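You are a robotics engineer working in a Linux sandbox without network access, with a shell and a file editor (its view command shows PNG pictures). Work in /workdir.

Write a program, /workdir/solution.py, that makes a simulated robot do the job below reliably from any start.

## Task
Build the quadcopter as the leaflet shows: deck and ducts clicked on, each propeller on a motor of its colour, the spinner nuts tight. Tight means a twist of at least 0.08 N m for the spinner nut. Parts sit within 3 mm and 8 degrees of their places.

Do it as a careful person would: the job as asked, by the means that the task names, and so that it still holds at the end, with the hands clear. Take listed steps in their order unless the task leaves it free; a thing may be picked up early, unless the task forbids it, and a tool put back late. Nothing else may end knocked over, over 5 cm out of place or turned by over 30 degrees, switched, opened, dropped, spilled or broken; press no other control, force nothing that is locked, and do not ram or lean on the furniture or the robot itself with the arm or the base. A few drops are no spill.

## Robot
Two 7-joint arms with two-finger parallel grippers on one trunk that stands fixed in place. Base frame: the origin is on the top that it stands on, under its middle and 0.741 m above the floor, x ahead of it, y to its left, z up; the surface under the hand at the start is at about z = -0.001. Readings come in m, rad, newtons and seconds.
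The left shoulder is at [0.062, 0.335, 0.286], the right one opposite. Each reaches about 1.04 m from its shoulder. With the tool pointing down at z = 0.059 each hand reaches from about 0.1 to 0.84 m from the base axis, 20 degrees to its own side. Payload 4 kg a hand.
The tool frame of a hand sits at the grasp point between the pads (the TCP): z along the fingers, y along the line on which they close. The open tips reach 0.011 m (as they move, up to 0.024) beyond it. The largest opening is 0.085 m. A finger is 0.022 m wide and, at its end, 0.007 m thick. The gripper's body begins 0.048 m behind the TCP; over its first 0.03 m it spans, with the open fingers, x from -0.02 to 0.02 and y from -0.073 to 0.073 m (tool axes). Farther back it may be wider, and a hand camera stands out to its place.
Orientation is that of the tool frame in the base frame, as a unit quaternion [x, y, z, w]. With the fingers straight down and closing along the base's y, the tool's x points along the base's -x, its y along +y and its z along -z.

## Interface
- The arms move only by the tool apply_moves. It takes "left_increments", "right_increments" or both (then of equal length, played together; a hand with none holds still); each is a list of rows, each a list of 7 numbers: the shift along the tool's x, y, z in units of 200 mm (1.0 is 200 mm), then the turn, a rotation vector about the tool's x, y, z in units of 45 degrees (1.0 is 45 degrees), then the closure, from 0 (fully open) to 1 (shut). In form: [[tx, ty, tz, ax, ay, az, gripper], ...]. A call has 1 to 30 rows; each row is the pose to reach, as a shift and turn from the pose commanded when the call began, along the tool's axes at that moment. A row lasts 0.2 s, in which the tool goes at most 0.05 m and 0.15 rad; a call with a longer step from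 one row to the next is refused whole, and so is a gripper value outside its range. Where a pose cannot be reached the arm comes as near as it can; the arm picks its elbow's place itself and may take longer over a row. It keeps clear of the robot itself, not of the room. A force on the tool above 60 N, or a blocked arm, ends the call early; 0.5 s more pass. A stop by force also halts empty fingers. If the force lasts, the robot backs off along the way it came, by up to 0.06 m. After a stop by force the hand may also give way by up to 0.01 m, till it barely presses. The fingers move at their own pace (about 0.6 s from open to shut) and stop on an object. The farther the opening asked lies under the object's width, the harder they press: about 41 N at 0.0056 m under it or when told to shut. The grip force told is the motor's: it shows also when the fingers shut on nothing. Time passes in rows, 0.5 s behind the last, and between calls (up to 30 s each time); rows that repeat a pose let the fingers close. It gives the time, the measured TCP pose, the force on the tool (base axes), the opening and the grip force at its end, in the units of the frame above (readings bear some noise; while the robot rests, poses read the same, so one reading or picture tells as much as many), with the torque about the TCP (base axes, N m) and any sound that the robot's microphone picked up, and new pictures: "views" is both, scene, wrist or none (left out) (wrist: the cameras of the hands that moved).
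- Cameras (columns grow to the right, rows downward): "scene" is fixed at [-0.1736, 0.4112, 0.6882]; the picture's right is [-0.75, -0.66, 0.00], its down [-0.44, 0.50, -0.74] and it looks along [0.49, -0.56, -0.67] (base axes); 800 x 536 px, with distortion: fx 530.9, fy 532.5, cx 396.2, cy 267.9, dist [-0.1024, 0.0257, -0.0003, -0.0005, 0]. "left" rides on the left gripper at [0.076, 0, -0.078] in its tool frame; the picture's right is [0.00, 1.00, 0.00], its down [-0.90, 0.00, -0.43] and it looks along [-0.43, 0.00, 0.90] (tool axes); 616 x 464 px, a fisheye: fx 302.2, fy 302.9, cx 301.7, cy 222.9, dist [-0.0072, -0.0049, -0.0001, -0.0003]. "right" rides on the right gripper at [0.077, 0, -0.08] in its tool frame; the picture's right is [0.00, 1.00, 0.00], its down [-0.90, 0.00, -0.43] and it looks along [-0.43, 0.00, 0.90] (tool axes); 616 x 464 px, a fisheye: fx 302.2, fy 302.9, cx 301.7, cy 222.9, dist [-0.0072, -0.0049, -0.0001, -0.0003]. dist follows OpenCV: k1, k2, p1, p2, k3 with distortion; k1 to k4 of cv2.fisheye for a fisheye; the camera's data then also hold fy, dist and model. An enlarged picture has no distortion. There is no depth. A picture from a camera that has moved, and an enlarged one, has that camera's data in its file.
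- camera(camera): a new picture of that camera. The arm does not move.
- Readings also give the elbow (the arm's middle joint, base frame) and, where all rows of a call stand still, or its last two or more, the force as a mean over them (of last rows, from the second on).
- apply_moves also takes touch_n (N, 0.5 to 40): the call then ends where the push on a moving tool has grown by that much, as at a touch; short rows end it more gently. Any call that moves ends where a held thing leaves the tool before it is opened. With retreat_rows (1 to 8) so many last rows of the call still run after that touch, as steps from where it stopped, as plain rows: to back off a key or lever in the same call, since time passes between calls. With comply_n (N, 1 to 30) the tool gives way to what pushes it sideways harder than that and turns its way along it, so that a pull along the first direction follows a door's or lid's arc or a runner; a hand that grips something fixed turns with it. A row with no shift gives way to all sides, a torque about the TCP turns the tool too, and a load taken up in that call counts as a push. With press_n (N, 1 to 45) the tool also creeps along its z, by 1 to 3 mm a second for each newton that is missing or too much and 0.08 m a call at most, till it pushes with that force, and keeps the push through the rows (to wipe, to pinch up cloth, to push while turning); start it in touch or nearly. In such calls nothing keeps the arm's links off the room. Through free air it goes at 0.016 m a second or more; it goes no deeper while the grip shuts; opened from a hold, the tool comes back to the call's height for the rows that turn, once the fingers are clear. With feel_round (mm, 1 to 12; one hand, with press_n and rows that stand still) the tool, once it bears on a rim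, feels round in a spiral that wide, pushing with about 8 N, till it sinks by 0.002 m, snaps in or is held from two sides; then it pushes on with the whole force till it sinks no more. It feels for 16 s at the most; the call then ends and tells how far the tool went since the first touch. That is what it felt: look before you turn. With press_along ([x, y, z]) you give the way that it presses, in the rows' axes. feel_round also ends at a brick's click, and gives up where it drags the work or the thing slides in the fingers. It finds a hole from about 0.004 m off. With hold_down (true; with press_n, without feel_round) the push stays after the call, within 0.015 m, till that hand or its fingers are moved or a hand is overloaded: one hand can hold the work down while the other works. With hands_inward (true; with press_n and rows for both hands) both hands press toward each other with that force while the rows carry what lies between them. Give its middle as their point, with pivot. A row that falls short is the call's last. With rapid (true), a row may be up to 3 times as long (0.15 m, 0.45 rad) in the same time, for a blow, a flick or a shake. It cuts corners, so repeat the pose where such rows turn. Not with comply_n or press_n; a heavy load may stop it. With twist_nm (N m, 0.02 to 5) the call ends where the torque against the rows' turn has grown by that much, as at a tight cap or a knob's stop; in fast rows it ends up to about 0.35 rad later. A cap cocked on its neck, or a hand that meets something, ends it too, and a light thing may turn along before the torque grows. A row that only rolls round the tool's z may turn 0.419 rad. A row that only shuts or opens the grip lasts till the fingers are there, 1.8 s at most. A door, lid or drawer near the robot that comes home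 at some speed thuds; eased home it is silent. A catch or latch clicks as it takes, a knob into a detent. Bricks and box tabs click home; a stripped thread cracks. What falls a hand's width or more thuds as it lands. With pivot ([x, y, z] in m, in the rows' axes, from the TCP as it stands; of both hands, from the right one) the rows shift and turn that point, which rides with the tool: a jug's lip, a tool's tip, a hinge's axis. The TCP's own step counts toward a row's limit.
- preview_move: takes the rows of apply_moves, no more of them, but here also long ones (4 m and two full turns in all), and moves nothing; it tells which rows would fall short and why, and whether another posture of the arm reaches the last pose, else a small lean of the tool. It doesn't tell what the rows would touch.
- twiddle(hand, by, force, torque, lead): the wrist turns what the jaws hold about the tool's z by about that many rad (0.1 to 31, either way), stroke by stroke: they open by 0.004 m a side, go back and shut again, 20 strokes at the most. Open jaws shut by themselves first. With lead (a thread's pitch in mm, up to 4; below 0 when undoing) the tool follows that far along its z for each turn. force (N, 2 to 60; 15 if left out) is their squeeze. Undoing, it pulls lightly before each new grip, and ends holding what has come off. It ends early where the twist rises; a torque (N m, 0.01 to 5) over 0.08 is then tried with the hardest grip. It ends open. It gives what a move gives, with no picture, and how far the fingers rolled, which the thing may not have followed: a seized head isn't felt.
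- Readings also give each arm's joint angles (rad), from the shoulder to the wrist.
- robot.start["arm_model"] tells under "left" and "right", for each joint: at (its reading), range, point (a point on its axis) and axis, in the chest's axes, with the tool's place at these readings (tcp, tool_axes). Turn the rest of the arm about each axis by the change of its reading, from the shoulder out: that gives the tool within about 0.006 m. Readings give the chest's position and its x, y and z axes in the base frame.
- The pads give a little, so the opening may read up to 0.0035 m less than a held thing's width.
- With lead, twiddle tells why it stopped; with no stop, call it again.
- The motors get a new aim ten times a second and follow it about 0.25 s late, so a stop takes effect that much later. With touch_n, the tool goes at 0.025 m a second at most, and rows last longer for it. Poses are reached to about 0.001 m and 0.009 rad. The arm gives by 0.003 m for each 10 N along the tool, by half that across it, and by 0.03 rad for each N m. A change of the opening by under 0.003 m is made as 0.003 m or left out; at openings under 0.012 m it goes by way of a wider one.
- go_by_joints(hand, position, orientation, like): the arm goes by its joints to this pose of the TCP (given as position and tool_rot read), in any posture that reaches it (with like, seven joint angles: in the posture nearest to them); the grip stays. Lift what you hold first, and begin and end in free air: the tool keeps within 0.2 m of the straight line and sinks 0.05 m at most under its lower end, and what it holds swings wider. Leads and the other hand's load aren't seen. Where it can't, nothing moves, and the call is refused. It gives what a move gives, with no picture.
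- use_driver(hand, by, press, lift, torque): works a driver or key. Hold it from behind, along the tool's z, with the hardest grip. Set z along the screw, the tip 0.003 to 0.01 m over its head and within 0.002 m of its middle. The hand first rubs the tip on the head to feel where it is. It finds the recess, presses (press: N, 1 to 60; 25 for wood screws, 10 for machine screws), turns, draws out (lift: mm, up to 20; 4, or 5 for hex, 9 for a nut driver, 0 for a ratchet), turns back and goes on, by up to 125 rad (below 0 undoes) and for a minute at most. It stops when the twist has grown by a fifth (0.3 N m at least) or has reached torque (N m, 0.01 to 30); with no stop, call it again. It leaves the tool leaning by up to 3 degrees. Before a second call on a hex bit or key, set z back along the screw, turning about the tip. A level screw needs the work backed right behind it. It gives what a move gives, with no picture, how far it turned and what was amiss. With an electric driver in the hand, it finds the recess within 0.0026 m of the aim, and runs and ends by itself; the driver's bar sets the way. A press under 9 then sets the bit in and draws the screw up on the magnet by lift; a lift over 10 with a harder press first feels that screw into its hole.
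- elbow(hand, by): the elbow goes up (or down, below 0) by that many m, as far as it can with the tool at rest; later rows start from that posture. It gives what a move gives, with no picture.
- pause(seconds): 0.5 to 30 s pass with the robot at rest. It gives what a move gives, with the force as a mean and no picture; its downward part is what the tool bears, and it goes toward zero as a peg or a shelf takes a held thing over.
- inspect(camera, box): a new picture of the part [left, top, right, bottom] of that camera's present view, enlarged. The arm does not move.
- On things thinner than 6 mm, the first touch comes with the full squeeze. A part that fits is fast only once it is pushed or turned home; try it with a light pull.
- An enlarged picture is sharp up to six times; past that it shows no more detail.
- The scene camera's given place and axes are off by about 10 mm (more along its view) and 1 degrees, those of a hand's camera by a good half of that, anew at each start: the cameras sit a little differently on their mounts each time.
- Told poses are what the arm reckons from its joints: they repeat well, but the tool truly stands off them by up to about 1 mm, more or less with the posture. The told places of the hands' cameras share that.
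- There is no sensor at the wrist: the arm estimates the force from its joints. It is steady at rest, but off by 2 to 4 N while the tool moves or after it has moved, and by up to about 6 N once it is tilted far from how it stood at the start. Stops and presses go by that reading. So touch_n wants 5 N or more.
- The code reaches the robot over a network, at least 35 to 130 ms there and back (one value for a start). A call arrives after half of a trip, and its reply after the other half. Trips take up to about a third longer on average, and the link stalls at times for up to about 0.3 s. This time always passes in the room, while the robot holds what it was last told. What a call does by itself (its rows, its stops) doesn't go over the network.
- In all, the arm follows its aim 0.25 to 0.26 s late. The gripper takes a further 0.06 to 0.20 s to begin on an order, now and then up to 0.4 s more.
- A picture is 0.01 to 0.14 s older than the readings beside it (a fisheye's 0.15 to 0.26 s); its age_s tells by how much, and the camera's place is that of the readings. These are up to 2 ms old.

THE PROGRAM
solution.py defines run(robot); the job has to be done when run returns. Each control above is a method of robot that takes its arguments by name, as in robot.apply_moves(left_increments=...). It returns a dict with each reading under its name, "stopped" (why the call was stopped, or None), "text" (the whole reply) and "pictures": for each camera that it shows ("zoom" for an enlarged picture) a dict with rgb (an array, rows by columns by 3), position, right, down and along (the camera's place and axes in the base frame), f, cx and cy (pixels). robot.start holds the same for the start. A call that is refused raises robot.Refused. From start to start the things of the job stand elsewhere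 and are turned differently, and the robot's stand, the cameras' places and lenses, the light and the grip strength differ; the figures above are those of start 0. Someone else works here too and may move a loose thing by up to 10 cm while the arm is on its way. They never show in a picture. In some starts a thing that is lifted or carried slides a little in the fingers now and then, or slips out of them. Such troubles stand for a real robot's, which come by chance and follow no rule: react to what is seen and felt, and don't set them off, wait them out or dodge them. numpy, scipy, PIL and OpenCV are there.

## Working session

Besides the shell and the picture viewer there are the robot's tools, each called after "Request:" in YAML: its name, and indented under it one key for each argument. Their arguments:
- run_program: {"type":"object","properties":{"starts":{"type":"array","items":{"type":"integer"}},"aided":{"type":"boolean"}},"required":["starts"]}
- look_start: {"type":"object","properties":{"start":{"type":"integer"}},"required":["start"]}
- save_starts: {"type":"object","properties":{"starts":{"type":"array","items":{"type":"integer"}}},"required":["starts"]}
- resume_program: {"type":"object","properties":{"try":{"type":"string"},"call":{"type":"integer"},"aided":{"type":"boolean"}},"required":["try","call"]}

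Start 0 reads:
time_s: 0.0
left_position: [0.543, 0.0169, 0.3017]
left_tool_rot: [0.001, 1.0, 0.0, 0.0]
left_wrist_force: [0.0, 0.0, 0.0]
left_moment: [0.0, 0.0, 0.0]
left_opening: 0.0851
left_grasp_force: 0.0
left_joint angles: [0.435, 0.693, -0.326, 0.906, 0.206, 1.567, 2.452]
left_elbow: [0.305, 0.2221, 0.6108]
right_position: [0.4591, -0.3497, 0.2458]
right_tool_rot: [0.0, 1.0, 0.0, 0.0]
right_wrist_force: [0.0, 0.0, 0.0]
right_moment: [0.0, 0.0, 0.0]
right_opening: 0.0851
right_grasp_force: 0.1
right_joint angles: [0.763, 0.44, 1.166, 1.763, -0.429, 1.227, -2.623]
right_elbow: [0.2001, -0.2089, 0.664]
chest position: [-0.0, -0.0002, 0.2856]
chest axes: [[1.0, -0.0001, 0.0], [0.0001, 1.0, 0.0], [0.0, 0.0, 1.0]]
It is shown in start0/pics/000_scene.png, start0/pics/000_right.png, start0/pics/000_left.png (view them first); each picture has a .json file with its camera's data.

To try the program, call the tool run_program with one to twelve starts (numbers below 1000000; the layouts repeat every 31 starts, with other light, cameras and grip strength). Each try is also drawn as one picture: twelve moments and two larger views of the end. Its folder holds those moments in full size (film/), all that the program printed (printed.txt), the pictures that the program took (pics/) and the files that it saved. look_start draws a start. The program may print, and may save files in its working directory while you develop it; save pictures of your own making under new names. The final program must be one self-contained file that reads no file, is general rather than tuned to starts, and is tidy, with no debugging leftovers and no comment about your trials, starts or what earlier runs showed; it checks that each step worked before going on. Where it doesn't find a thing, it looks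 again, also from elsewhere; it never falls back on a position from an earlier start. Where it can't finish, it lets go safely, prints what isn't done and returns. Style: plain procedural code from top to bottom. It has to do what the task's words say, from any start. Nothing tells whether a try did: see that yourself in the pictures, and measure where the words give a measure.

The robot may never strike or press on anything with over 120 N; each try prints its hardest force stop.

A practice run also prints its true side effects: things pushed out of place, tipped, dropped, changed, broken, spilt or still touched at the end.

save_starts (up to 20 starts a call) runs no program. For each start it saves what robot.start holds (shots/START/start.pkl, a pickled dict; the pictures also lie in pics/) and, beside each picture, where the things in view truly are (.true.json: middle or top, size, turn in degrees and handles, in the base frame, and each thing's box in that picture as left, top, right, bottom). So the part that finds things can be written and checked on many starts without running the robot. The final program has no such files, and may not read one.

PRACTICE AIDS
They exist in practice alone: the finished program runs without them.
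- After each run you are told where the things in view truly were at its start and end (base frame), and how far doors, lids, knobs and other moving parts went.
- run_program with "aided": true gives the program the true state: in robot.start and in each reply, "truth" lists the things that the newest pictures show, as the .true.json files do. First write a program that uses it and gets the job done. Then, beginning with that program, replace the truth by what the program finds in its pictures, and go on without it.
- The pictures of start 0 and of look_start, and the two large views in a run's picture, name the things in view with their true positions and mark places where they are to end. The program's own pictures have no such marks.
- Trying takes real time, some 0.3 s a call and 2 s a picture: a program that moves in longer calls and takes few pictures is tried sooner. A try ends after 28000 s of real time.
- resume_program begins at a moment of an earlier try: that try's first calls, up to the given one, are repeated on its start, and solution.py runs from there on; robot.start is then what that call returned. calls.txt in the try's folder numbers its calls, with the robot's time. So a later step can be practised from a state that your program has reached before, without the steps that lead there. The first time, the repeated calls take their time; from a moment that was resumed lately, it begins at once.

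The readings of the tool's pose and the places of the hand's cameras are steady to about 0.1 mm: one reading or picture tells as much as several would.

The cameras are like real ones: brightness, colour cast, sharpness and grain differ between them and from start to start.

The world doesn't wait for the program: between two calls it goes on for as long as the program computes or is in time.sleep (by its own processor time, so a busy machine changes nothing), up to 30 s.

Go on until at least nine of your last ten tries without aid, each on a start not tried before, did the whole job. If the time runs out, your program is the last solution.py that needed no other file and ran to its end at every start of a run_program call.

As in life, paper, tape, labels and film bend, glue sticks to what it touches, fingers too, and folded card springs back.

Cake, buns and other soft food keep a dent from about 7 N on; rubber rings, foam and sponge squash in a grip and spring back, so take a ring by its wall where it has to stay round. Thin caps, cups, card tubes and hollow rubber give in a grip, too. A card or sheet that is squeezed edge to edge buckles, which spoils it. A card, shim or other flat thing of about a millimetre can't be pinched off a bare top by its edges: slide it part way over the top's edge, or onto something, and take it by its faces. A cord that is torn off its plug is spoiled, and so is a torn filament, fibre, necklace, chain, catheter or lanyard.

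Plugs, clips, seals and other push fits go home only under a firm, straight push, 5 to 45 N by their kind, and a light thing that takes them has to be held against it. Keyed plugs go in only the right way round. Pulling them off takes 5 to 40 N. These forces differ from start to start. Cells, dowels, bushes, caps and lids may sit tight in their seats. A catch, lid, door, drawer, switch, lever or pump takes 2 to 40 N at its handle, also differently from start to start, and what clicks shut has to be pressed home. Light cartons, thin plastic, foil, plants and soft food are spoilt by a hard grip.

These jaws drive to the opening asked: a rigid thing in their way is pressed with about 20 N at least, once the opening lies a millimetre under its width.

```bash
cd /workdir; ls -laR . | head -50; cat start0/pics/*.json; nproc; free -g
```

```text
.:
total 16
drwxr-xr-x  4 agent agent 4096 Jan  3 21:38 .
drwxr-xr-x 22 root  root  4096 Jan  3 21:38 ..
drwxr-xr-x  2 agent agent 4096 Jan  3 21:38 pics
drwxr-xr-x  3 agent agent 4096 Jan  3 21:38 start0

./pics:
total 8
drwxr-xr-x 2 agent agent 4096 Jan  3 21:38 .
drwxr-xr-x 4 agent agent 4096 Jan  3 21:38 ..

./start0:
total 12
drwxr-xr-x 3 agent agent 4096 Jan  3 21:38 .
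drwxr-xr-x 4 agent agent 4096 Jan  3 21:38 ..
drwxr-xr-x 2 agent agent 4096 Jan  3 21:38 pics

./start0/pics:
total 1484
drwxr-xr-x 2 agent agent   4096 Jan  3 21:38 .
drwxr-xr-x 3 agent agent   4096 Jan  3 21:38 ..
-rw-r--r-- 1 agent agent    276 Jan  1  1970 000_left.json
-rw-r--r-- 1 agent agent 427211 Jan  1  1970 000_left.png
-rw-r--r-- 1 agent agent    276 Jan  1  1970 000_right.json
-rw-r--r-- 1 agent agent 431521 Jan  1  1970 000_right.png
-rw-r--r-- 1 agent agent    280 Jan  1  1970 000_scene.json
-rw-r--r-- 1 agent agent 632430 Jan  1  1970 000_scene.png
{"position": [0.4662, 0.0167, 0.3799], "right": [-0.0005, 1.0, -0.0019], "down": [0.9027, 0.0013, 0.4302], "along": [0.4302, -0.0014, -0.9027], "f": 302.2, "cx": 301.7, "cy": 222.9, "fy": 302.9, "dist": [-0.0072, -0.0049, -0.0001, -0.0003], "model": "fisheye", "age_s": 0.195}{"position": [0.3831, -0.349, 0.3266], "right": [-0.0016, 1.0, -0.0008], "down": [0.9026, 0.0019, 0.4304], "along": [0.4304, -0.0001, -0.9026], "f": 302.2, "cx": 301.7, "cy": 222.9, "fy": 302.9, "dist": [-0.0072, -0.0049, -0.0001, -0.0003], "model": "fisheye", "age_s": 0.171}{"position": [-0.1736, 0.4112, 0.6882], "right": [-0.7534, -0.6576, 0.0], "down": [-0.4402, 0.5044, -0.7428], "along": [0.4885, -0.5596, -0.6695], "f": 530.9, "cx": 396.2, "cy": 267.9, "fy": 532.5, "dist": [-0.1024, 0.0257, -0.0003, -0.0005, 0], "model": "radial", "age_s": 0.068}2
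               total        used        free      shared  buff/cache   available
Mem:               3           0           3           0           0           3
Swap:              0           0           0
```

View /workdir/start0/pics/000_scene.png

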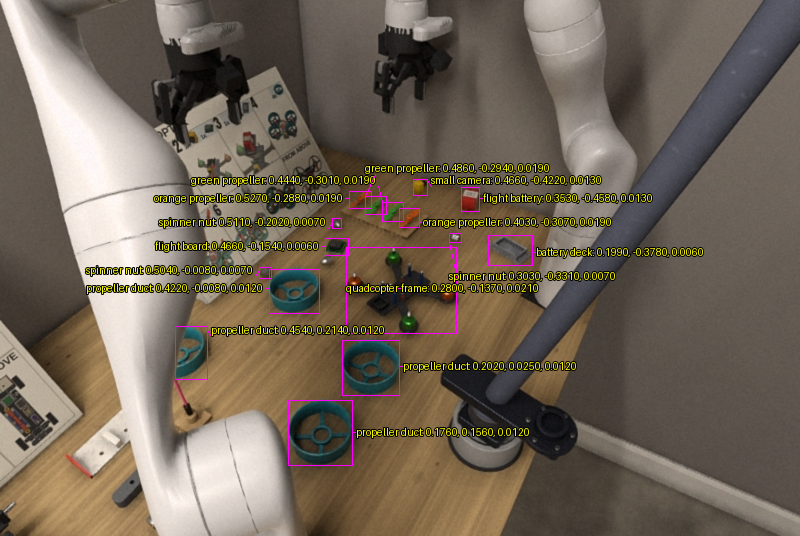

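View /workdir/start0/pics/000_right.png

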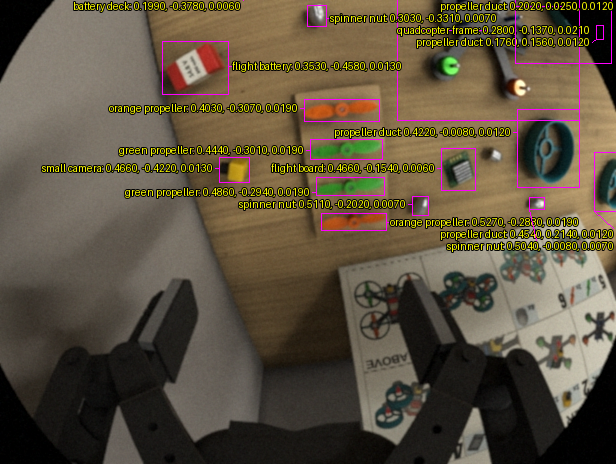

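View /workdir/start0/pics/000_left.png

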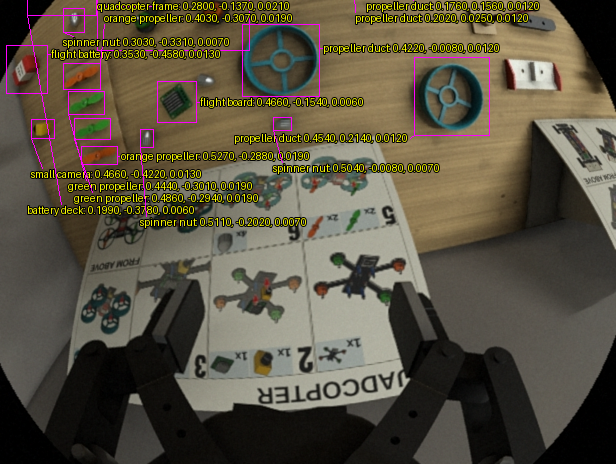

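Request:
save_starts:
  starts: [0,1,2,3,4,5,6,7,8,9,10,11]

```text
shots/0: start.pkl, pics/000_scene.true.json, pics/000_right.true.json, pics/000_left.true.json
shots/1: start.pkl, pics/000_scene.true.json, pics/000_right.true.json, pics/000_left.true.json
shots/2: start.pkl, pics/000_scene.true.json, pics/000_right.true.json, pics/000_left.true.json
shots/3: start.pkl, pics/000_scene.true.json, pics/000_right.true.json, pics/000_left.true.json
shots/4: start.pkl, pics/000_scene.true.json, pics/000_right.true.json, pics/000_left.true.json
shots/5: start.pkl, pics/000_scene.true.json, pics/000_right.true.json, pics/000_left.true.json
shots/6: start.pkl, pics/000_scene.true.json, pics/000_right.true.json, pics/000_left.true.json
shots/7: start.pkl, pics/000_scene.true.json, pics/000_right.true.json, pics/000_left.true.json
shots/8: start.pkl, pics/000_scene.true.json, pics/000_right.true.json, pics/000_left.true.json
shots/9: start.pkl, pics/000_scene.true.json, pics/000_right.true.json, pics/000_left.true.json
shots/10: start.pkl, pics/000_scene.true.json, pics/000_right.true.json, pics/000_left.true.json
shots/11: start.pkl, pics/000_scene.true.json, pics/000_right.true.json, pics/000_left.true.json
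```

Request:
look_start:
  start: 1

```text
time_s: 0.0
left_position: [0.3757, -0.0174, 0.2422]
left_tool_rot: [0.0, 1.0, 0.0, 0.0]
left_wrist_force: [0.0, 0.0, 0.0]
left_moment: [0.0, 0.0, 0.0]
left_opening: 0.0851
left_grasp_force: 0.1
left_joint angles: [0.557, 0.473, -0.421, 1.503, 0.199, 1.21, 2.136]
left_elbow: [0.2239, 0.235, 0.6621]
right_position: [0.4277, -0.4732, 0.2871]
right_tool_rot: [-0.001, 1.0, -0.002, 0.001]
right_wrist_force: [0.0, 0.0, 0.0]
right_moment: [0.0, 0.0, 0.0]
right_opening: 0.0851
right_grasp_force: 0.1
right_joint angles: [0.297, 0.284, 0.878, 1.684, -0.225, 1.276, -2.515]
right_elbow: [0.179, -0.301, 0.6881]
chest position: [0.0001, -0.0001, 0.2858]
chest axes: [[1.0, 0.0, 0.0], [0.0, 1.0, 0.0], [0.0, 0.0, 1.0]]
pictures: runs/002_start1/pics/000_scene.png, runs/002_start1/pics/000_right.png, runs/002_start1/pics/000_left.png
```

```bash
cd /workdir; cat shots/0/pics/000_scene.true.json; echo; python3 -c "
import pickle
d=pickle.load(open('shots/0/start.pkl','rb'))
for k,v in d.items():
    if k=='pictures':
        for c,p in v.items(): print(c,{a:(b if a!='rgb' else b.shape) for a,b in p.items()})
    else: print(k,v)
"; python3 -c "import cv2,scipy,numpy,sys;print(cv2.__version__,scipy.__version__,numpy.__version__,sys.version)"; pip list 2>/dev/null; which gcc g++ cc
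```

```text
{"time_s": 0.0, "things": [{"name": "quadcopter frame", "centre": [0.28, -0.137, 0.021], "size": [0.17, 0.134, 0.044], "yaw": 176.0, "tilt": 0, "foot_top_z": [-0.001, 0.043], "box": [346, 247, 456, 333]}, {"name": "flight board", "centre": [0.466, -0.154, 0.006], "size": [0.038, 0.038, 0.014], "yaw": -152.0, "tilt": 0, "foot_top_z": [-0.001, 0.013], "box": [325, 238, 348, 255]}, {"name": "small camera", "centre": [0.466, -0.422, 0.013], "size": [0.019, 0.027, 0.028], "yaw": -12.0, "tilt": 0, "foot_top_z": [-0.001, 0.027], "box": [413, 179, 427, 195]}, {"name": "flight battery", "centre": [0.353, -0.458, 0.013], "size": [0.03, 0.052, 0.028], "yaw": -156.0, "tilt": 0, "foot_top_z": [-0.001, 0.027], "box": [461, 187, 479, 211]}, {"name": "orange propeller", "centre": [0.403, -0.307, 0.019], "size": [0.076, 0.014, 0.009], "yaw": -81.0, "tilt": 0, "foot_top_z": [0.015, 0.024], "box": [399, 208, 419, 227]}, {"name": "green propeller", "centre": [0.444, -0.301, 0.019], "size": [0.076, 0.014, 0.009], "yaw": -81.0, "tilt": 0, "foot_top_z": [0.015, 0.024], "box": [382, 202, 403, 221]}, {"name": "green propeller", "centre": [0.486, -0.294, 0.019], "size": [0.076, 0.014, 0.009], "yaw": -81.0, "tilt": 0, "foot_top_z": [0.015, 0.024], "box": [365, 196, 386, 214]}, {"name": "orange propeller", "centre": [0.527, -0.288, 0.019], "size": [0.076, 0.014, 0.009], "yaw": -81.0, "tilt": 0, "foot_top_z": [0.015, 0.024], "box": [349, 191, 371, 208]}, {"name": "battery deck", "centre": [0.199, -0.378, 0.006], "size": [0.042, 0.08, 0.014], "yaw": -95.0, "tilt": 0, "foot_top_z": [-0.001, 0.013], "box": [488, 235, 532, 265]}, {"name": "propeller duct", "centre": [0.176, 0.156, 0.012], "size": [0.087, 0.087, 0.027], "yaw": -45.0, "tilt": 0, "foot_top_z": [-0.001, 0.026], "box": [288, 400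, 352, 465]}, {"name": "propeller duct", "centre": [0.202, 0.025, 0.012], "size": [0.087, 0.087, 0.027], "yaw": -161.0, "tilt": 0, "foot_top_z": [-0.001, 0.026], "box": [342, 340, 399, 395]}, {"name": "propeller duct", "centre": [0.454, 0.214, 0.012], "size": [0.087, 0.087, 0.027], "yaw": 77.0, "tilt": 0, "foot_top_z": [-0.001, 0.026], "box": [175, 326, 207, 379]}, {"name": "propeller duct", "centre": [0.422, -0.008, 0.012], "size": [0.087, 0.087, 0.027], "yaw": 6.0, "tilt": 0, "foot_top_z": [-0.001, 0.026], "box": [269, 269, 319, 313]}, {"name": "spinner nut", "centre": [0.511, -0.202, 0.007], "size": [0.016, 0.016, 0.021], "yaw": 163.0, "tilt": 90, "foot_top_z": [-0.001, 0.015], "box": [332, 218, 341, 228]}, {"name": "spinner nut", "centre": [0.303, -0.331, 0.007], "size": [0.016, 0.016, 0.021], "yaw": 11.0, "tilt": 90, "foot_top_z": [-0.001, 0.015], "box": [449, 233, 461, 242]}, {"name": "spinner nut", "centre": [0.504, -0.008, 0.007], "size": [0.016, 0.016, 0.021], "yaw": -85.0, "tilt": 90, "foot_top_z": [-0.001, 0.015], "box": [259, 267, 271, 278]}]}
stopped None
text time_s: 0.0
left_position: [0.543, 0.0169, 0.3017]
left_tool_rot: [0.001, 1.0, 0.0, 0.0]
left_wrist_force: [0.0, 0.0, 0.0]
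left_moment: [0.0, 0.0, 0.0]
left_opening: 0.0851
left_grasp_force: 0.0
left_joint angles: [0.435, 0.693, -0.326, 0.906, 0.206, 1.567, 2.452]
left_elbow: [0.305, 0.2221, 0.6108]
right_position: [0.4591, -0.3497, 0.2458]
right_tool_rot: [0.0, 1.0, 0.0, 0.0]
right_wrist_force: [0.0, 0.0, 0.0]
right_moment: [0.0, 0.0, 0.0]
right_opening: 0.0851
right_grasp_force: 0.1
right_joint angles: [0.763, 0.44, 1.166, 1.763, -0.429, 1.227, -2.623]
right_elbow: [0.2001, -0.2089, 0.664]
chest position: [-0.0, -0.0002, 0.2856]
chest axes: [[1.0, -0.0001, 0.0], [0.0001, 1.0, 0.0], [0.0, 0.0, 1.0]]
time_s 0.0
left_position [0.543, 0.0169, 0.3017]
left_tool_rot [0.001, 1.0, 0.0, 0.0]
left_wrist_force [0.0, 0.0, 0.0]
left_moment [0.0, 0.0, 0.0]
left_opening 0.0851
left_grasp_force 0.0
left_joint angles [0.435, 0.693, -0.326, 0.906, 0.206, 1.567, 2.452]
left_elbow [0.305, 0.2221, 0.6108]
right_position [0.4591, -0.3497, 0.2458]
right_tool_rot [0.0, 1.0, 0.0, 0.0]
right_wrist_force [0.0, 0.0, 0.0]
right_moment [0.0, 0.0, 0.0]
right_opening 0.0851
right_grasp_force 0.1
right_joint angles [0.763, 0.44, 1.166, 1.763, -0.429, 1.227, -2.623]
right_elbow [0.2001, -0.2089, 0.664]
chest position [-0.0, -0.0002, 0.2856]
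chest axes [[1.0, -0.0001, 0.0], [0.0001, 1.0, 0.0], [0.0, 0.0, 1.0]]
scene {'position': array([-0.1736,  0.4112,  0.6882]), 'right': array([-0.7534, -0.6576,  0.    ]), 'down': array([-0.4402,  0.5044, -0.7428]), 'along': array([ 0.4885, -0.5596, -0.6695]), 'f': 530.9, 'cx': 396.2, 'cy': 267.9, 'fy': 532.5, 'dist': array([-0.1024,  0.0257, -0.0003, -0.0005,  0.    ]), 'model': 'radial', 'age_s': 0.068, 'rgb': (536, 800, 3)}
right {'position': array([ 0.3831, -0.349 ,  0.3266]), 'right': array([-1.6e-03,  1.0e+00, -8.0e-04]), 'down': array([0.9026, 0.0019, 0.4304]), 'along': array([ 4.304e-01, -1.000e-04, -9.026e-01]), 'f': 302.2, 'cx': 301.7, 'cy': 222.9, 'fy': 302.9, 'dist': array([-0.0072, -0.0049, -0.0001, -0.0003]), 'model': 'fisheye', 'age_s': 0.171, 'rgb': (464, 616, 3)}
left {'position': array([0.4662, 0.0167, 0.3799]), 'right': array([-5.0e-04,  1.0e+00, -1.9e-03]), 'down': array([0.9027, 0.0013, 0.4302]), 'along': array([ 0.4302, -0.0014, -0.9027]), 'f': 302.2, 'cx': 301.7, 'cy': 222.9, 'fy': 302.9, 'dist': array([-0.0072, -0.0049, -0.0001, -0.0003]), 'model': 'fisheye', 'age_s': 0.195, 'rgb': (464, 616, 3)}
arm_model {'left': {'at': [0.43529, 0.69359, -0.32673, 0.90635, 0.20647, 1.568, 2.45219], 'range': [[-3.05433, 3.05433], [-2.19911, 2.19911], [-3.05433, 3.05433], [0.03491, 2.53073], [-3.05433, 3.05433], [-2.04204, 2.04204], [-3.05433, 3.05433]], 'point': [[0.06, 0.33, -0.1283], [0.0623, 0.3349, 0.0], [0.1869, 0.284, 0.1618], [0.3049, 0.2224, 0.3249], [0.4616, 0.0848, 0.3257], [0.5431, 0.0172, 0.3254], [0.543, 0.017, 0.158]], 'axis': [[0.0, 0.0, -1.0], [0.4216, 0.9068, 0.0], [0.5797, -0.2695, 0.7689], [0.6231, 0.7547, -0.2052], [0.7708, -0.637, -0.0025], [0.6371, 0.7708, -0.0003], [0.0001, -0.0005, -1.0]], 'slides': [False, False, False, False, False, False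, False], 'tcp': [0.5431, 0.0169, 0.0159], 'tool_axes': [[-1.0, 0.0013, -0.0001], [0.0013, 1.0, -0.0005], [0.0001, -0.0005, -1.0]]}, 'right': {'at': [0.76341, 0.44035, 1.16536, 1.76243, -0.42953, 1.22697, -2.62393], 'range': [[-3.05433, 3.05433], [-2.19911, 2.19911], [-3.05433, 3.05433], [0.03491, 2.53073], [-3.05433, 3.05433], [-2.04204, 2.04204], [-3.05433, 3.05433]], 'point': [[0.06, -0.33, -0.1283], [0.0637, -0.3339, 0.0], [0.1329, -0.2765, 0.1903], [0.1998, -0.209, 0.3782], [0.3724, -0.3006, 0.3054], [0.4591, -0.3498, 0.2696], [0.4592, -0.3496, 0.1022]], 'axis': [[0.0, 0.0, 1.0], [-0.6913, 0.7225, 0.0], [-0.308, -0.2947, -0.9046], [0.328, 0.8597, -0.3917], [-0.8181, 0.4658, 0.3373], [0.4949, 0.8689, 0.0004], [0.0, -0.0005, 1.0]], 'slides': [False, False, False, False, False, False, False], 'tcp': [0.4592, -0.3495, -0.0399], 'tool_axes': [[-1.0, 0.0001, 0.0], [0.0001, 1.0, 0.0005], [0.0, 0.0005, -1.0]]}}
4.12.0 1.16.1 2.3.5 3.13.15 (main, Aug  5 2026, 12:25:43) [GCC 15.3.0]which: no gcc in (/usr/local/sbin:/usr/local/bin:/usr/sbin:/usr/bin:/sbin:/bin)
which: no g++ in (/usr/local/sbin:/usr/local/bin:/usr/sbin:/usr/bin:/sbin:/bin)
which: no cc in (/usr/local/sbin:/usr/local/bin:/usr/sbin:/usr/bin:/sbin:/bin)
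```

View /workdir/runs/002_start1/pics/000_scene.png

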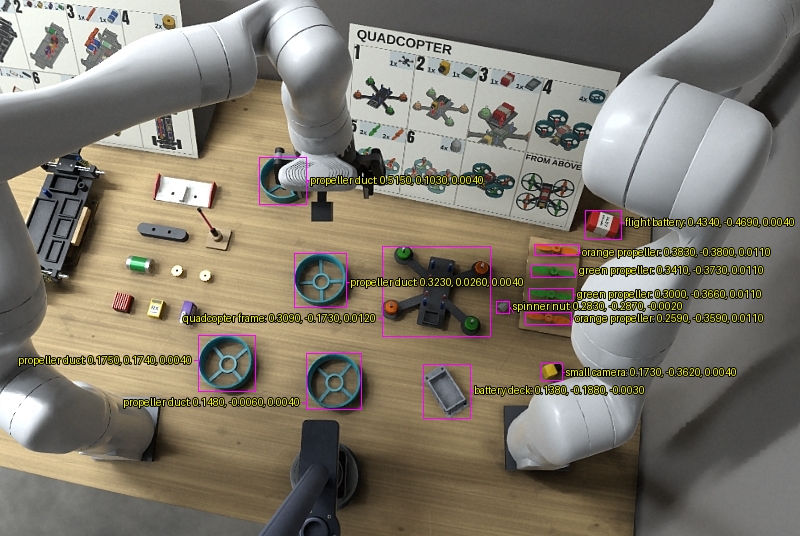

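```bash
cd /workdir; mkdir -p tmp; cat > montage.py <<'E'
import sys,cv2,numpy as np
def montage(files,out,cols=3,scale=1.0):
    ims=[cv2.imread(f) if isinstance(f,str) else f for f in files]
    ims=[cv2.resize(i,None,fx=scale,fy=scale,interpolation=cv2.INTER_AREA if scale<1 else cv2.INTER_CUBIC) for i in ims]
    h=max(i.shape[0] for i in ims);w=max(i.shape[1] for i in ims)
    rows=(len(ims)+cols-1)//cols
    M=np.zeros((rows*h,cols*w,3),np.uint8)
    for k,i in enumerate(ims):
        M[(k//cols)*h:(k//cols)*h+i.shape[0],(k%cols)*w:(k%cols)*w+i.shape[1]]=i
    cv2.imwrite(out,M)
if __name__=='__main__':
    montage(sys.argv[4:],sys.argv[1],int(sys.argv[2]),float(sys.argv[3]))
E
python3 montage.py tmp/m.png 3 0.7 shots/{2,3,4,5,6,7,8,9,10}/pics/000_scene.png
python3 - <<'E'
import json,glob
for s in range(12):
    seen={}
    for c in ['scene','left','right']:
        for t in json.load(open(f'/workdir/shots/{s}/pics/000_{c}.true.json'))['things']:
            seen[(t['name'],tuple(t['centre']))]=t
    print(s,json.load(open(f'/workdir/shots/{s}/pics/000_scene.json'))['position'])
    if s<4:
      for k,t in sorted(seen.items()): print('  ',t['name'],t['centre'],t['size'],t['yaw'],t['tilt'],t['foot_top_z'],{a:b for a,b in t.items() if a not in('name','centre','size','yaw','tilt','foot_top_z','box')})
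E
```

```text
0 [-0.1736, 0.4112, 0.6882]
   battery deck [0.199, -0.378, 0.006] [0.042, 0.08, 0.014] -95.0 0 [-0.001, 0.013] {}
   flight battery [0.353, -0.458, 0.013] [0.03, 0.052, 0.028] -156.0 0 [-0.001, 0.027] {}
   flight board [0.466, -0.154, 0.006] [0.038, 0.038, 0.014] -152.0 0 [-0.001, 0.013] {}
   green propeller [0.444, -0.301, 0.019] [0.076, 0.014, 0.009] -81.0 0 [0.015, 0.024] {}
   green propeller [0.486, -0.294, 0.019] [0.076, 0.014, 0.009] -81.0 0 [0.015, 0.024] {}
   orange propeller [0.403, -0.307, 0.019] [0.076, 0.014, 0.009] -81.0 0 [0.015, 0.024] {}
   orange propeller [0.527, -0.288, 0.019] [0.076, 0.014, 0.009] -81.0 0 [0.015, 0.024] {}
   propeller duct [0.176, 0.156, 0.012] [0.087, 0.087, 0.027] -45.0 0 [-0.001, 0.026] {}
   propeller duct [0.202, 0.025, 0.012] [0.087, 0.087, 0.027] -161.0 0 [-0.001, 0.026] {}
   propeller duct [0.422, -0.008, 0.012] [0.087, 0.087, 0.027] 6.0 0 [-0.001, 0.026] {}
   propeller duct [0.454, 0.214, 0.012] [0.087, 0.087, 0.027] 77.0 0 [-0.001, 0.026] {}
   quadcopter frame [0.28, -0.137, 0.021] [0.17, 0.134, 0.044] 176.0 0 [-0.001, 0.043] {}
   small camera [0.466, -0.422, 0.013] [0.019, 0.027, 0.028] -12.0 0 [-0.001, 0.027] {}
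   spinner nut [0.303, -0.331, 0.007] [0.016, 0.016, 0.021] 11.0 90 [-0.001, 0.015] {}
   spinner nut [0.504, -0.008, 0.007] [0.016, 0.016, 0.021] -85.0 90 [-0.001, 0.015] {}
   spinner nut [0.511, -0.202, 0.007] [0.016, 0.016, 0.021] 163.0 90 [-0.001, 0.015] {}
1 [-0.0496, -0.1181, 1.0638]
   battery deck [0.138, -0.188, -0.003] [0.042, 0.08, 0.014] 123.0 0 [-0.01, 0.004] {}
   flight battery [0.434, -0.469, 0.004] [0.03, 0.052, 0.028] 161.0 0 [-0.01, 0.018] {}
   flight board [0.22, -0.451, -0.003] [0.038, 0.038, 0.014] -37.0 0 [-0.01, 0.004] {}
   green propeller [0.3, -0.366, 0.011] [0.076, 0.014, 0.009] -100.0 0 [0.006, 0.015] {}
   green propeller [0.341, -0.373, 0.011] [0.076, 0.014, 0.009] -100.0 0 [0.006, 0.015] {}
   orange propeller [0.259, -0.359, 0.011] [0.076, 0.014, 0.009] -100.0 0 [0.006, 0.015] {}
   orange propeller [0.383, -0.38, 0.011] [0.076, 0.014, 0.009] -100.0 0 [0.006, 0.015] {}
   propeller duct [0.148, -0.006, 0.004] [0.087, 0.087, 0.027] 52.0 0 [-0.01, 0.018] {}
   propeller duct [0.175, 0.174, 0.004] [0.087, 0.087, 0.027] 44.0 0 [-0.01, 0.018] {}
   propeller duct [0.323, 0.026, 0.004] [0.087, 0.087, 0.027] 4.0 0 [-0.01, 0.018] {}
   propeller duct [0.515, 0.103, 0.004] [0.087, 0.087, 0.027] 34.0 0 [-0.01, 0.018] {}
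   quadcopter frame [0.309, -0.173, 0.012] [0.17, 0.134, 0.044] -101.0 0 [-0.01, 0.034] {}
   small camera [0.173, -0.362, 0.004] [0.019, 0.027, 0.028] 23.0 0 [-0.01, 0.018] {}
   spinner nut [0.283, -0.287, -0.002] [0.016, 0.016, 0.021] -43.0 90 [-0.01, 0.007] {}
   spinner nut [0.335, -0.478, -0.002] [0.016, 0.016, 0.021] -9.0 90 [-0.01, 0.007] {}
   spinner nut [0.527, -0.476, -0.002] [0.016, 0.016, 0.021] 146.0 90 [-0.01, 0.007] {}
2 [-0.3413, 0.5168, 0.6898]
   battery deck [0.308, -0.354, 0.001] [0.042, 0.08, 0.014] -85.0 0 [-0.006, 0.008] {}
   flight battery [0.058, -0.211, 0.008] [0.03, 0.052, 0.028] -111.0 0 [-0.006, 0.022] {}
   flight board [0.189, 0.0, 0.001] [0.038, 0.038, 0.014] 155.0 0 [-0.006, 0.008] {}
   green propeller [0.338, -0.265, 0.014] [0.076, 0.014, 0.009] -88.0 0 [0.01, 0.019] {}
   green propeller [0.38, -0.263, 0.014] [0.076, 0.014, 0.009] -88.0 0 [0.01, 0.019] {}
   orange propeller [0.296, -0.266, 0.014] [0.076, 0.014, 0.009] -88.0 0 [0.01, 0.019] {}
   orange propeller [0.422, -0.262, 0.014] [0.076, 0.014, 0.009] -88.0 0 [0.01, 0.019] {}
   propeller duct [0.324, 0.095, 0.007] [0.087, 0.087, 0.027] 112.0 0 [-0.006, 0.021] {}
   propeller duct [0.332, 0.235, 0.007] [0.087, 0.087, 0.027] -10.0 0 [-0.006, 0.021] {}
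   propeller duct [0.448, 0.091, 0.007] [0.087, 0.087, 0.027] -102.0 0 [-0.006, 0.021] {}
   propeller duct [0.564, 0.259, 0.007] [0.087, 0.087, 0.027] -100.0 0 [-0.006, 0.021] {}
   quadcopter frame [0.322, -0.07, 0.016] [0.17, 0.134, 0.044] -86.0 0 [-0.006, 0.038] {}
   small camera [0.51, -0.112, 0.008] [0.019, 0.027, 0.028] 6.0 0 [-0.006, 0.022] {}
   spinner nut [0.421, -0.076, 0.002] [0.016, 0.016, 0.021] 12.0 90 [-0.006, 0.01] {}
   spinner nut [0.474, -0.065, 0.002] [0.016, 0.016, 0.021] 28.0 90 [-0.006, 0.01] {}
   spinner nut [0.487, -0.001, 0.002] [0.016, 0.016, 0.021] -19.0 90 [-0.006, 0.01] {}
3 [-0.0847, -0.0008, 0.7973]
   battery deck [0.319, -0.342, 0.006] [0.042, 0.08, 0.014] -125.0 0 [-0.001, 0.013] {}
   flight battery [0.506, -0.285, 0.013] [0.03, 0.052, 0.028] 19.0 0 [-0.001, 0.027] {}
   flight board [0.188, -0.117, 0.006] [0.038, 0.038, 0.014] -122.0 0 [-0.001, 0.013] {}
   green propeller [0.422, -0.201, 0.019] [0.076, 0.014, 0.009] -78.0 0 [0.015, 0.024] {}
   green propeller [0.463, -0.192, 0.019] [0.076, 0.014, 0.009] -78.0 0 [0.015, 0.024] {}
   orange propeller [0.381, -0.21, 0.019] [0.076, 0.014, 0.009] -78.0 0 [0.015, 0.024] {}
   orange propeller [0.504, -0.183, 0.019] [0.076, 0.014, 0.009] -78.0 0 [0.015, 0.024] {}
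   propeller duct [0.2, -0.011, 0.012] [0.087, 0.087, 0.027] -72.0 0 [-0.001, 0.026] {}
   propeller duct [0.219, 0.255, 0.012] [0.087, 0.087, 0.027] 180.0 0 [-0.001, 0.026] {}
   propeller duct [0.323, 0.126, 0.012] [0.087, 0.087, 0.027] -65.0 0 [-0.001, 0.026] {}
   propeller duct [0.572, 0.268, 0.012] [0.087, 0.087, 0.027] 46.0 0 [-0.001, 0.026] {}
   quadcopter frame [0.38, -0.046, 0.021] [0.17, 0.134, 0.044] -69.0 0 [-0.001, 0.043] {}
   small camera [0.521, -0.058, 0.013] [0.019, 0.027, 0.028] -96.0 0 [-0.001, 0.027] {}
   spinner nut [0.172, -0.235, 0.007] [0.016, 0.016, 0.021] 71.0 90 [-0.001, 0.015] {}
   spinner nut [0.5, 0.056, 0.007] [0.016, 0.016, 0.021] 81.0 90 [-0.001, 0.015] {}
   spinner nut [0.703, -0.289, 0.007] [0.016, 0.016, 0.021] -51.0 90 [-0.001, 0.015] {}
4 [-0.1618, 0.2836, 0.7412]
5 [-0.1785, 0.3951, 1.1397]
6 [0.0069, -0.1112, 1.1152]
7 [-0.0512, 0.4714, 0.5205]
8 [-0.185, 0.4594, 0.917]
9 [-0.1938, 0.2428, 0.7426]
10 [-0.2415, 0.2939, 0.8221]
11 [0.029, 0.3381, 0.8589]
```

View /workdir/tmp/m.png

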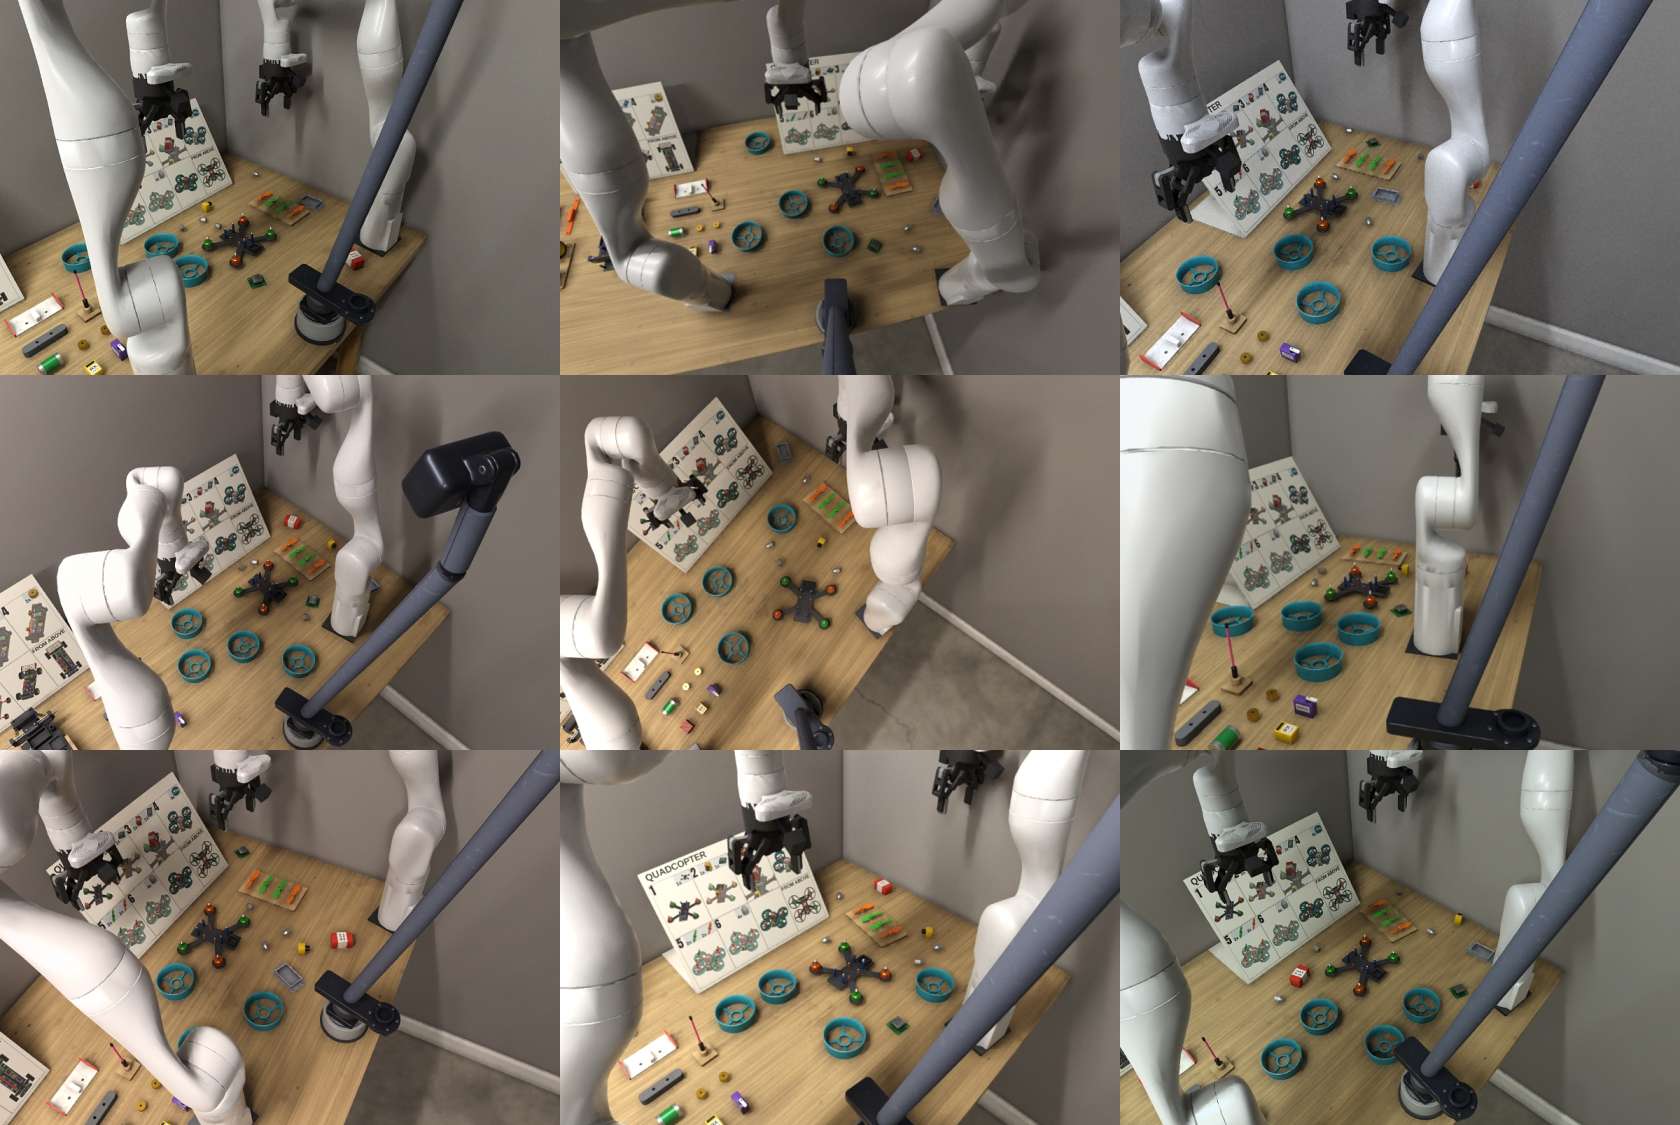

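```bash
cd /workdir; cat > lib0.py <<'E'
import numpy as np, cv2, pickle, json
from scipy.spatial.transform import Rotation as Rot
S={}
def note(r):
    S['r']=r
    return r
def pose(h):
    r=S['r']; return np.array(r[h+'_position']), Rot.from_quat(r[h+'_tool_rot']).as_matrix()
def down(yaw=0.0, tilt=0.0):
    # yaw 0: tool x along -x
    return Rot.from_euler('z',yaw).as_matrix()@np.diag([-1.,1,-1])@Rot.from_euler('y',tilt).as_matrix()
def move(robot,h,p,R=None,g=None,step=0.045,**kw):
    p0,R0=pose(h)
    if R is None:R=R0
    if g is None:g=S.get(h+'g',0.0)
    S[h+'g']=g
    d=R0.T@(np.array(p)-p0); w=Rot.from_matrix(R0.T@R).as_rotvec()
    n=int(max(1,np.ceil(np.linalg.norm(d)/step),np.ceil(np.linalg.norm(w)/0.14)))
    rows=[list(d*k/n/0.2)+list(w*k/n/(np.pi/4))+[g] for k in range(1,n+1)]
    r=note(robot.apply_moves(**{h+'_increments':rows[:30]},**kw))
    if r['stopped']: print('stopped',r['stopped'])
    return r
def save(name,pic):
    cv2.imwrite(name+'.png',pic['rgb'][:,:,::-1])
    pickle.dump(pic,open(name+'.pkl','wb'))
E
cat lib0.py > solution.py; cat >> solution.py <<'E'
def run(robot):
    note(robot.start)
    print(robot.start.get('truth'))
    r=move(robot,'left',[0.35,0.3,0.3],down())
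    print(r['text'])
    for i,b in enumerate([[345,20,625,230],[345,40,445,130],[400,45,500,135],[460,55,560,145],[525,65,625,155],[335,110,435,200],[395,120,495,210],[450,130,550,220],[505,140,605,230]]):
        r=robot.inspect(camera='scene',box=b)
        if i==0: print(r['text'],{k:(v if k!='rgb' else v.shape) for k,v in r['pictures']['zoom'].items()})
    r=move(robot,'right',[0.45,-0.2,0.25],down(0,np.radians(-20)),views='wrist')
    print(r['text'])
    print(r.get('truth'))
    for b in [[100,50,500,350],[100,50,300,200],[300,50,500,200],[100,200,300,350],[300,200,500,350]]:
        r=robot.inspect(camera='right',box=b)
        print(r['text'],{k:(v if k!='rgb' else v.shape) for k,v in r['pictures']['zoom'].items()})
E
```

```text
(no output)
```

Request:
run_program:
  starts: [1]
  aided: true

```text
start 1: the program ran to its end; ended at 7 s after 16 calls; force stops 0; side effects: none; picture: runs/003_start1/film.png
truly, at the start (base frame, m): quadcopter frame middle [0.309, -0.173, 0.012], turned -101.0 degrees; flight board middle [0.22, -0.451, -0.003], turned -37.0 degrees; small camera middle [0.173, -0.362, 0.004], turned 23.0 degrees; flight battery middle [0.434, -0.469, 0.004], turned 161.0 degrees; orange propeller middle [0.259, -0.359, 0.011], turned -100.0 degrees; green propeller middle [0.3, -0.366, 0.011], turned -100.0 degrees; green propeller middle [0.341, -0.373, 0.011], turned -100.0 degrees; orange propeller middle [0.383, -0.38, 0.011], turned -100.0 degrees; battery deck middle [0.138, -0.188, -0.003], turned 123.0 degrees; propeller duct middle [0.148, -0.006, 0.004], turned 52.0 degrees; propeller duct middle [0.175, 0.174, 0.004], turned 44.0 degrees; propeller duct middle [0.515, 0.103, 0.004], turned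 34.0 degrees; propeller duct middle [0.323, 0.026, 0.004], turned 4.0 degrees; spinner nut middle [0.335, -0.478, -0.002], turned -9.0 degrees; spinner nut middle [0.527, -0.476, -0.002], turned 146.0 degrees; spinner nut middle [0.283, -0.287, -0.002], turned -43.0 degrees
truly, at the end (base frame, m): quadcopter frame middle [0.309, -0.173, 0.012], turned -101.0 degrees; flight board middle [0.22, -0.451, -0.003], turned -37.0 degrees; small camera middle [0.173, -0.362, 0.004], turned 23.0 degrees; flight battery middle [0.434, -0.469, 0.004], turned 161.0 degrees; orange propeller middle [0.259, -0.359, 0.011], turned -100.0 degrees; green propeller middle [0.3, -0.366, 0.011], turned -100.0 degrees; green propeller middle [0.341, -0.373, 0.011], turned -100.0 degrees; orange propeller middle [0.383, -0.38, 0.011], turned -100.0 degrees; battery deck middle [0.138, -0.188, -0.003], turned 123.0 degrees; propeller duct middle [0.148, -0.006, 0.004], turned 52.0 degrees; propeller duct middle [0.175, 0.174, 0.004], turned 44.0 degrees; propeller duct middle [0.515, 0.103, 0.004], turned 34.0 degrees; propeller duct middle [0.323, 0.026, 0.004], turned 4.0 degrees; spinner nut middle [0.335, -0.478, -0.002], turned -9.0 degrees; spinner nut middle [0.527, -0.476, -0.002], turned 146.0 degrees; spinner nut middle [0.283, -0.287, -0.002], turned -43.0 degrees
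: [0.148, -0.006, 0.004], 'size': [0.087, 0.087, 0.027], 'yaw': 52.0, 'tilt': 0, 'foot_top_z': [-0.01, 0.018]}, {'name': 'propeller duct', 'centre': [0.175, 0.174, 0.004], 'size': [0.087, 0.087, 0.027], 'yaw': 44.0, 'tilt': 0, 'foot_top_z': [-0.01, 0.018]}, {'name': 'propeller duct', 'centre': [0.515, 0.103, 0.004], 'size': [0.087, 0.087, 0.027], 'yaw': 34.0, 'tilt': 0, 'foot_top_z': [-0.01, 0.018]}, {'name': 'propeller duct', 'centre': [0.323, 0.026, 0.004], 'size': [0.087, 0.087, 0.027], 'yaw': 4.0, 'tilt': 0, 'foot_top_z': [-0.01, 0.018]}, {'name': 'spinner nut', 'centre': [0.335, -0.478, -0.002], 'size': [0.016, 0.016, 0.021], 'yaw': -9.0, 'tilt': 90, 'foot_top_z': [-0.01, 0.007]}, {'name': 'spinner nut', 'centre': [0.283, -0.287, -0.002], 'size': [0.016, 0.016, 0.021], 'yaw': -43.0, 'tilt': 90, 'foot_top_z': [-0.01, 0.007]}, {'name': 'leaflet', 'centre': [0.56, -0.223, 0.123], 'size': [0.42, 0.193, 0.265], 'yaw': -102.0, 'tilt': 0, 'foot_top_z': [-0.01, 0.255]}]
1.11 times; it has an f, cx and cy of its own {'position': array([ 0.3512, -0.1986,  0.3002]), 'right': array([2.7e-03, 1.0e+00, 1.0e-04]), 'down': array([ 0.7038, -0.0019,  0.7104]), 'along': array([ 0.7104, -0.0019, -0.7039]), 'f': 335.1, 'cx': 311.7, 'cy': 350.5, 'age_s': 0.207, 'rgb': (616, 616, 3)}
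2.20 times; it has an f, cx and cy of its own {'position': array([ 0.3512, -0.1988,  0.3002]), 'right': array([2.6e-03, 1.0e+00, 6.0e-04]), 'down': array([ 0.704 , -0.0022,  0.7103]), 'along': array([ 0.7103, -0.0015, -0.704 ]), 'f': 666.1, 'cx': 619.7, 'cy': 598.1, 'age_s': 0.218, 'rgb': (616, 616, 3)}
2.23 times; it has an f, cx and cy of its own {'position': array([ 0.3511, -0.1989,  0.3001]), 'right': array([2.6e-03, 1.0e+00, 8.0e-04]), 'down': array([ 0.7041, -0.0024,  0.7102]), 'along': array([ 0.7102, -0.0013, -0.7041]), 'f': 674.2, 'cx': 4.1, 'cy': 599.6, 'age_s': 0.228, 'rgb': (616, 616, 3)}
2.38 times; it has an f, cx and cy of its own {'position': array([ 0.351 , -0.1991,  0.3002]), 'right': array([2.9e-03, 1.0e+00, 9.0e-04]), 'down': array([ 0.7041, -0.0027,  0.7101]), 'along': array([ 0.7101, -0.0014, -0.7041]), 'f': 720.7, 'cx': 620.0, 'cy': 145.2, 'age_s': 0.238, 'rgb': (616, 616, 3)}
2.41 times; it has an f, cx and cy of its own {'position': array([ 0.351 , -0.1991,  0.3003]), 'right': array([0.0029, 1.    , 0.001 ]), 'down': array([ 0.7041, -0.0028,  0.7101]), 'along': array([ 0.7101, -0.0014, -0.7041]), 'f': 728.4, 'cx': 4.1, 'cy': 144.8, 'age_s': 0.236, 'rgb': (616, 616, 3)}
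```

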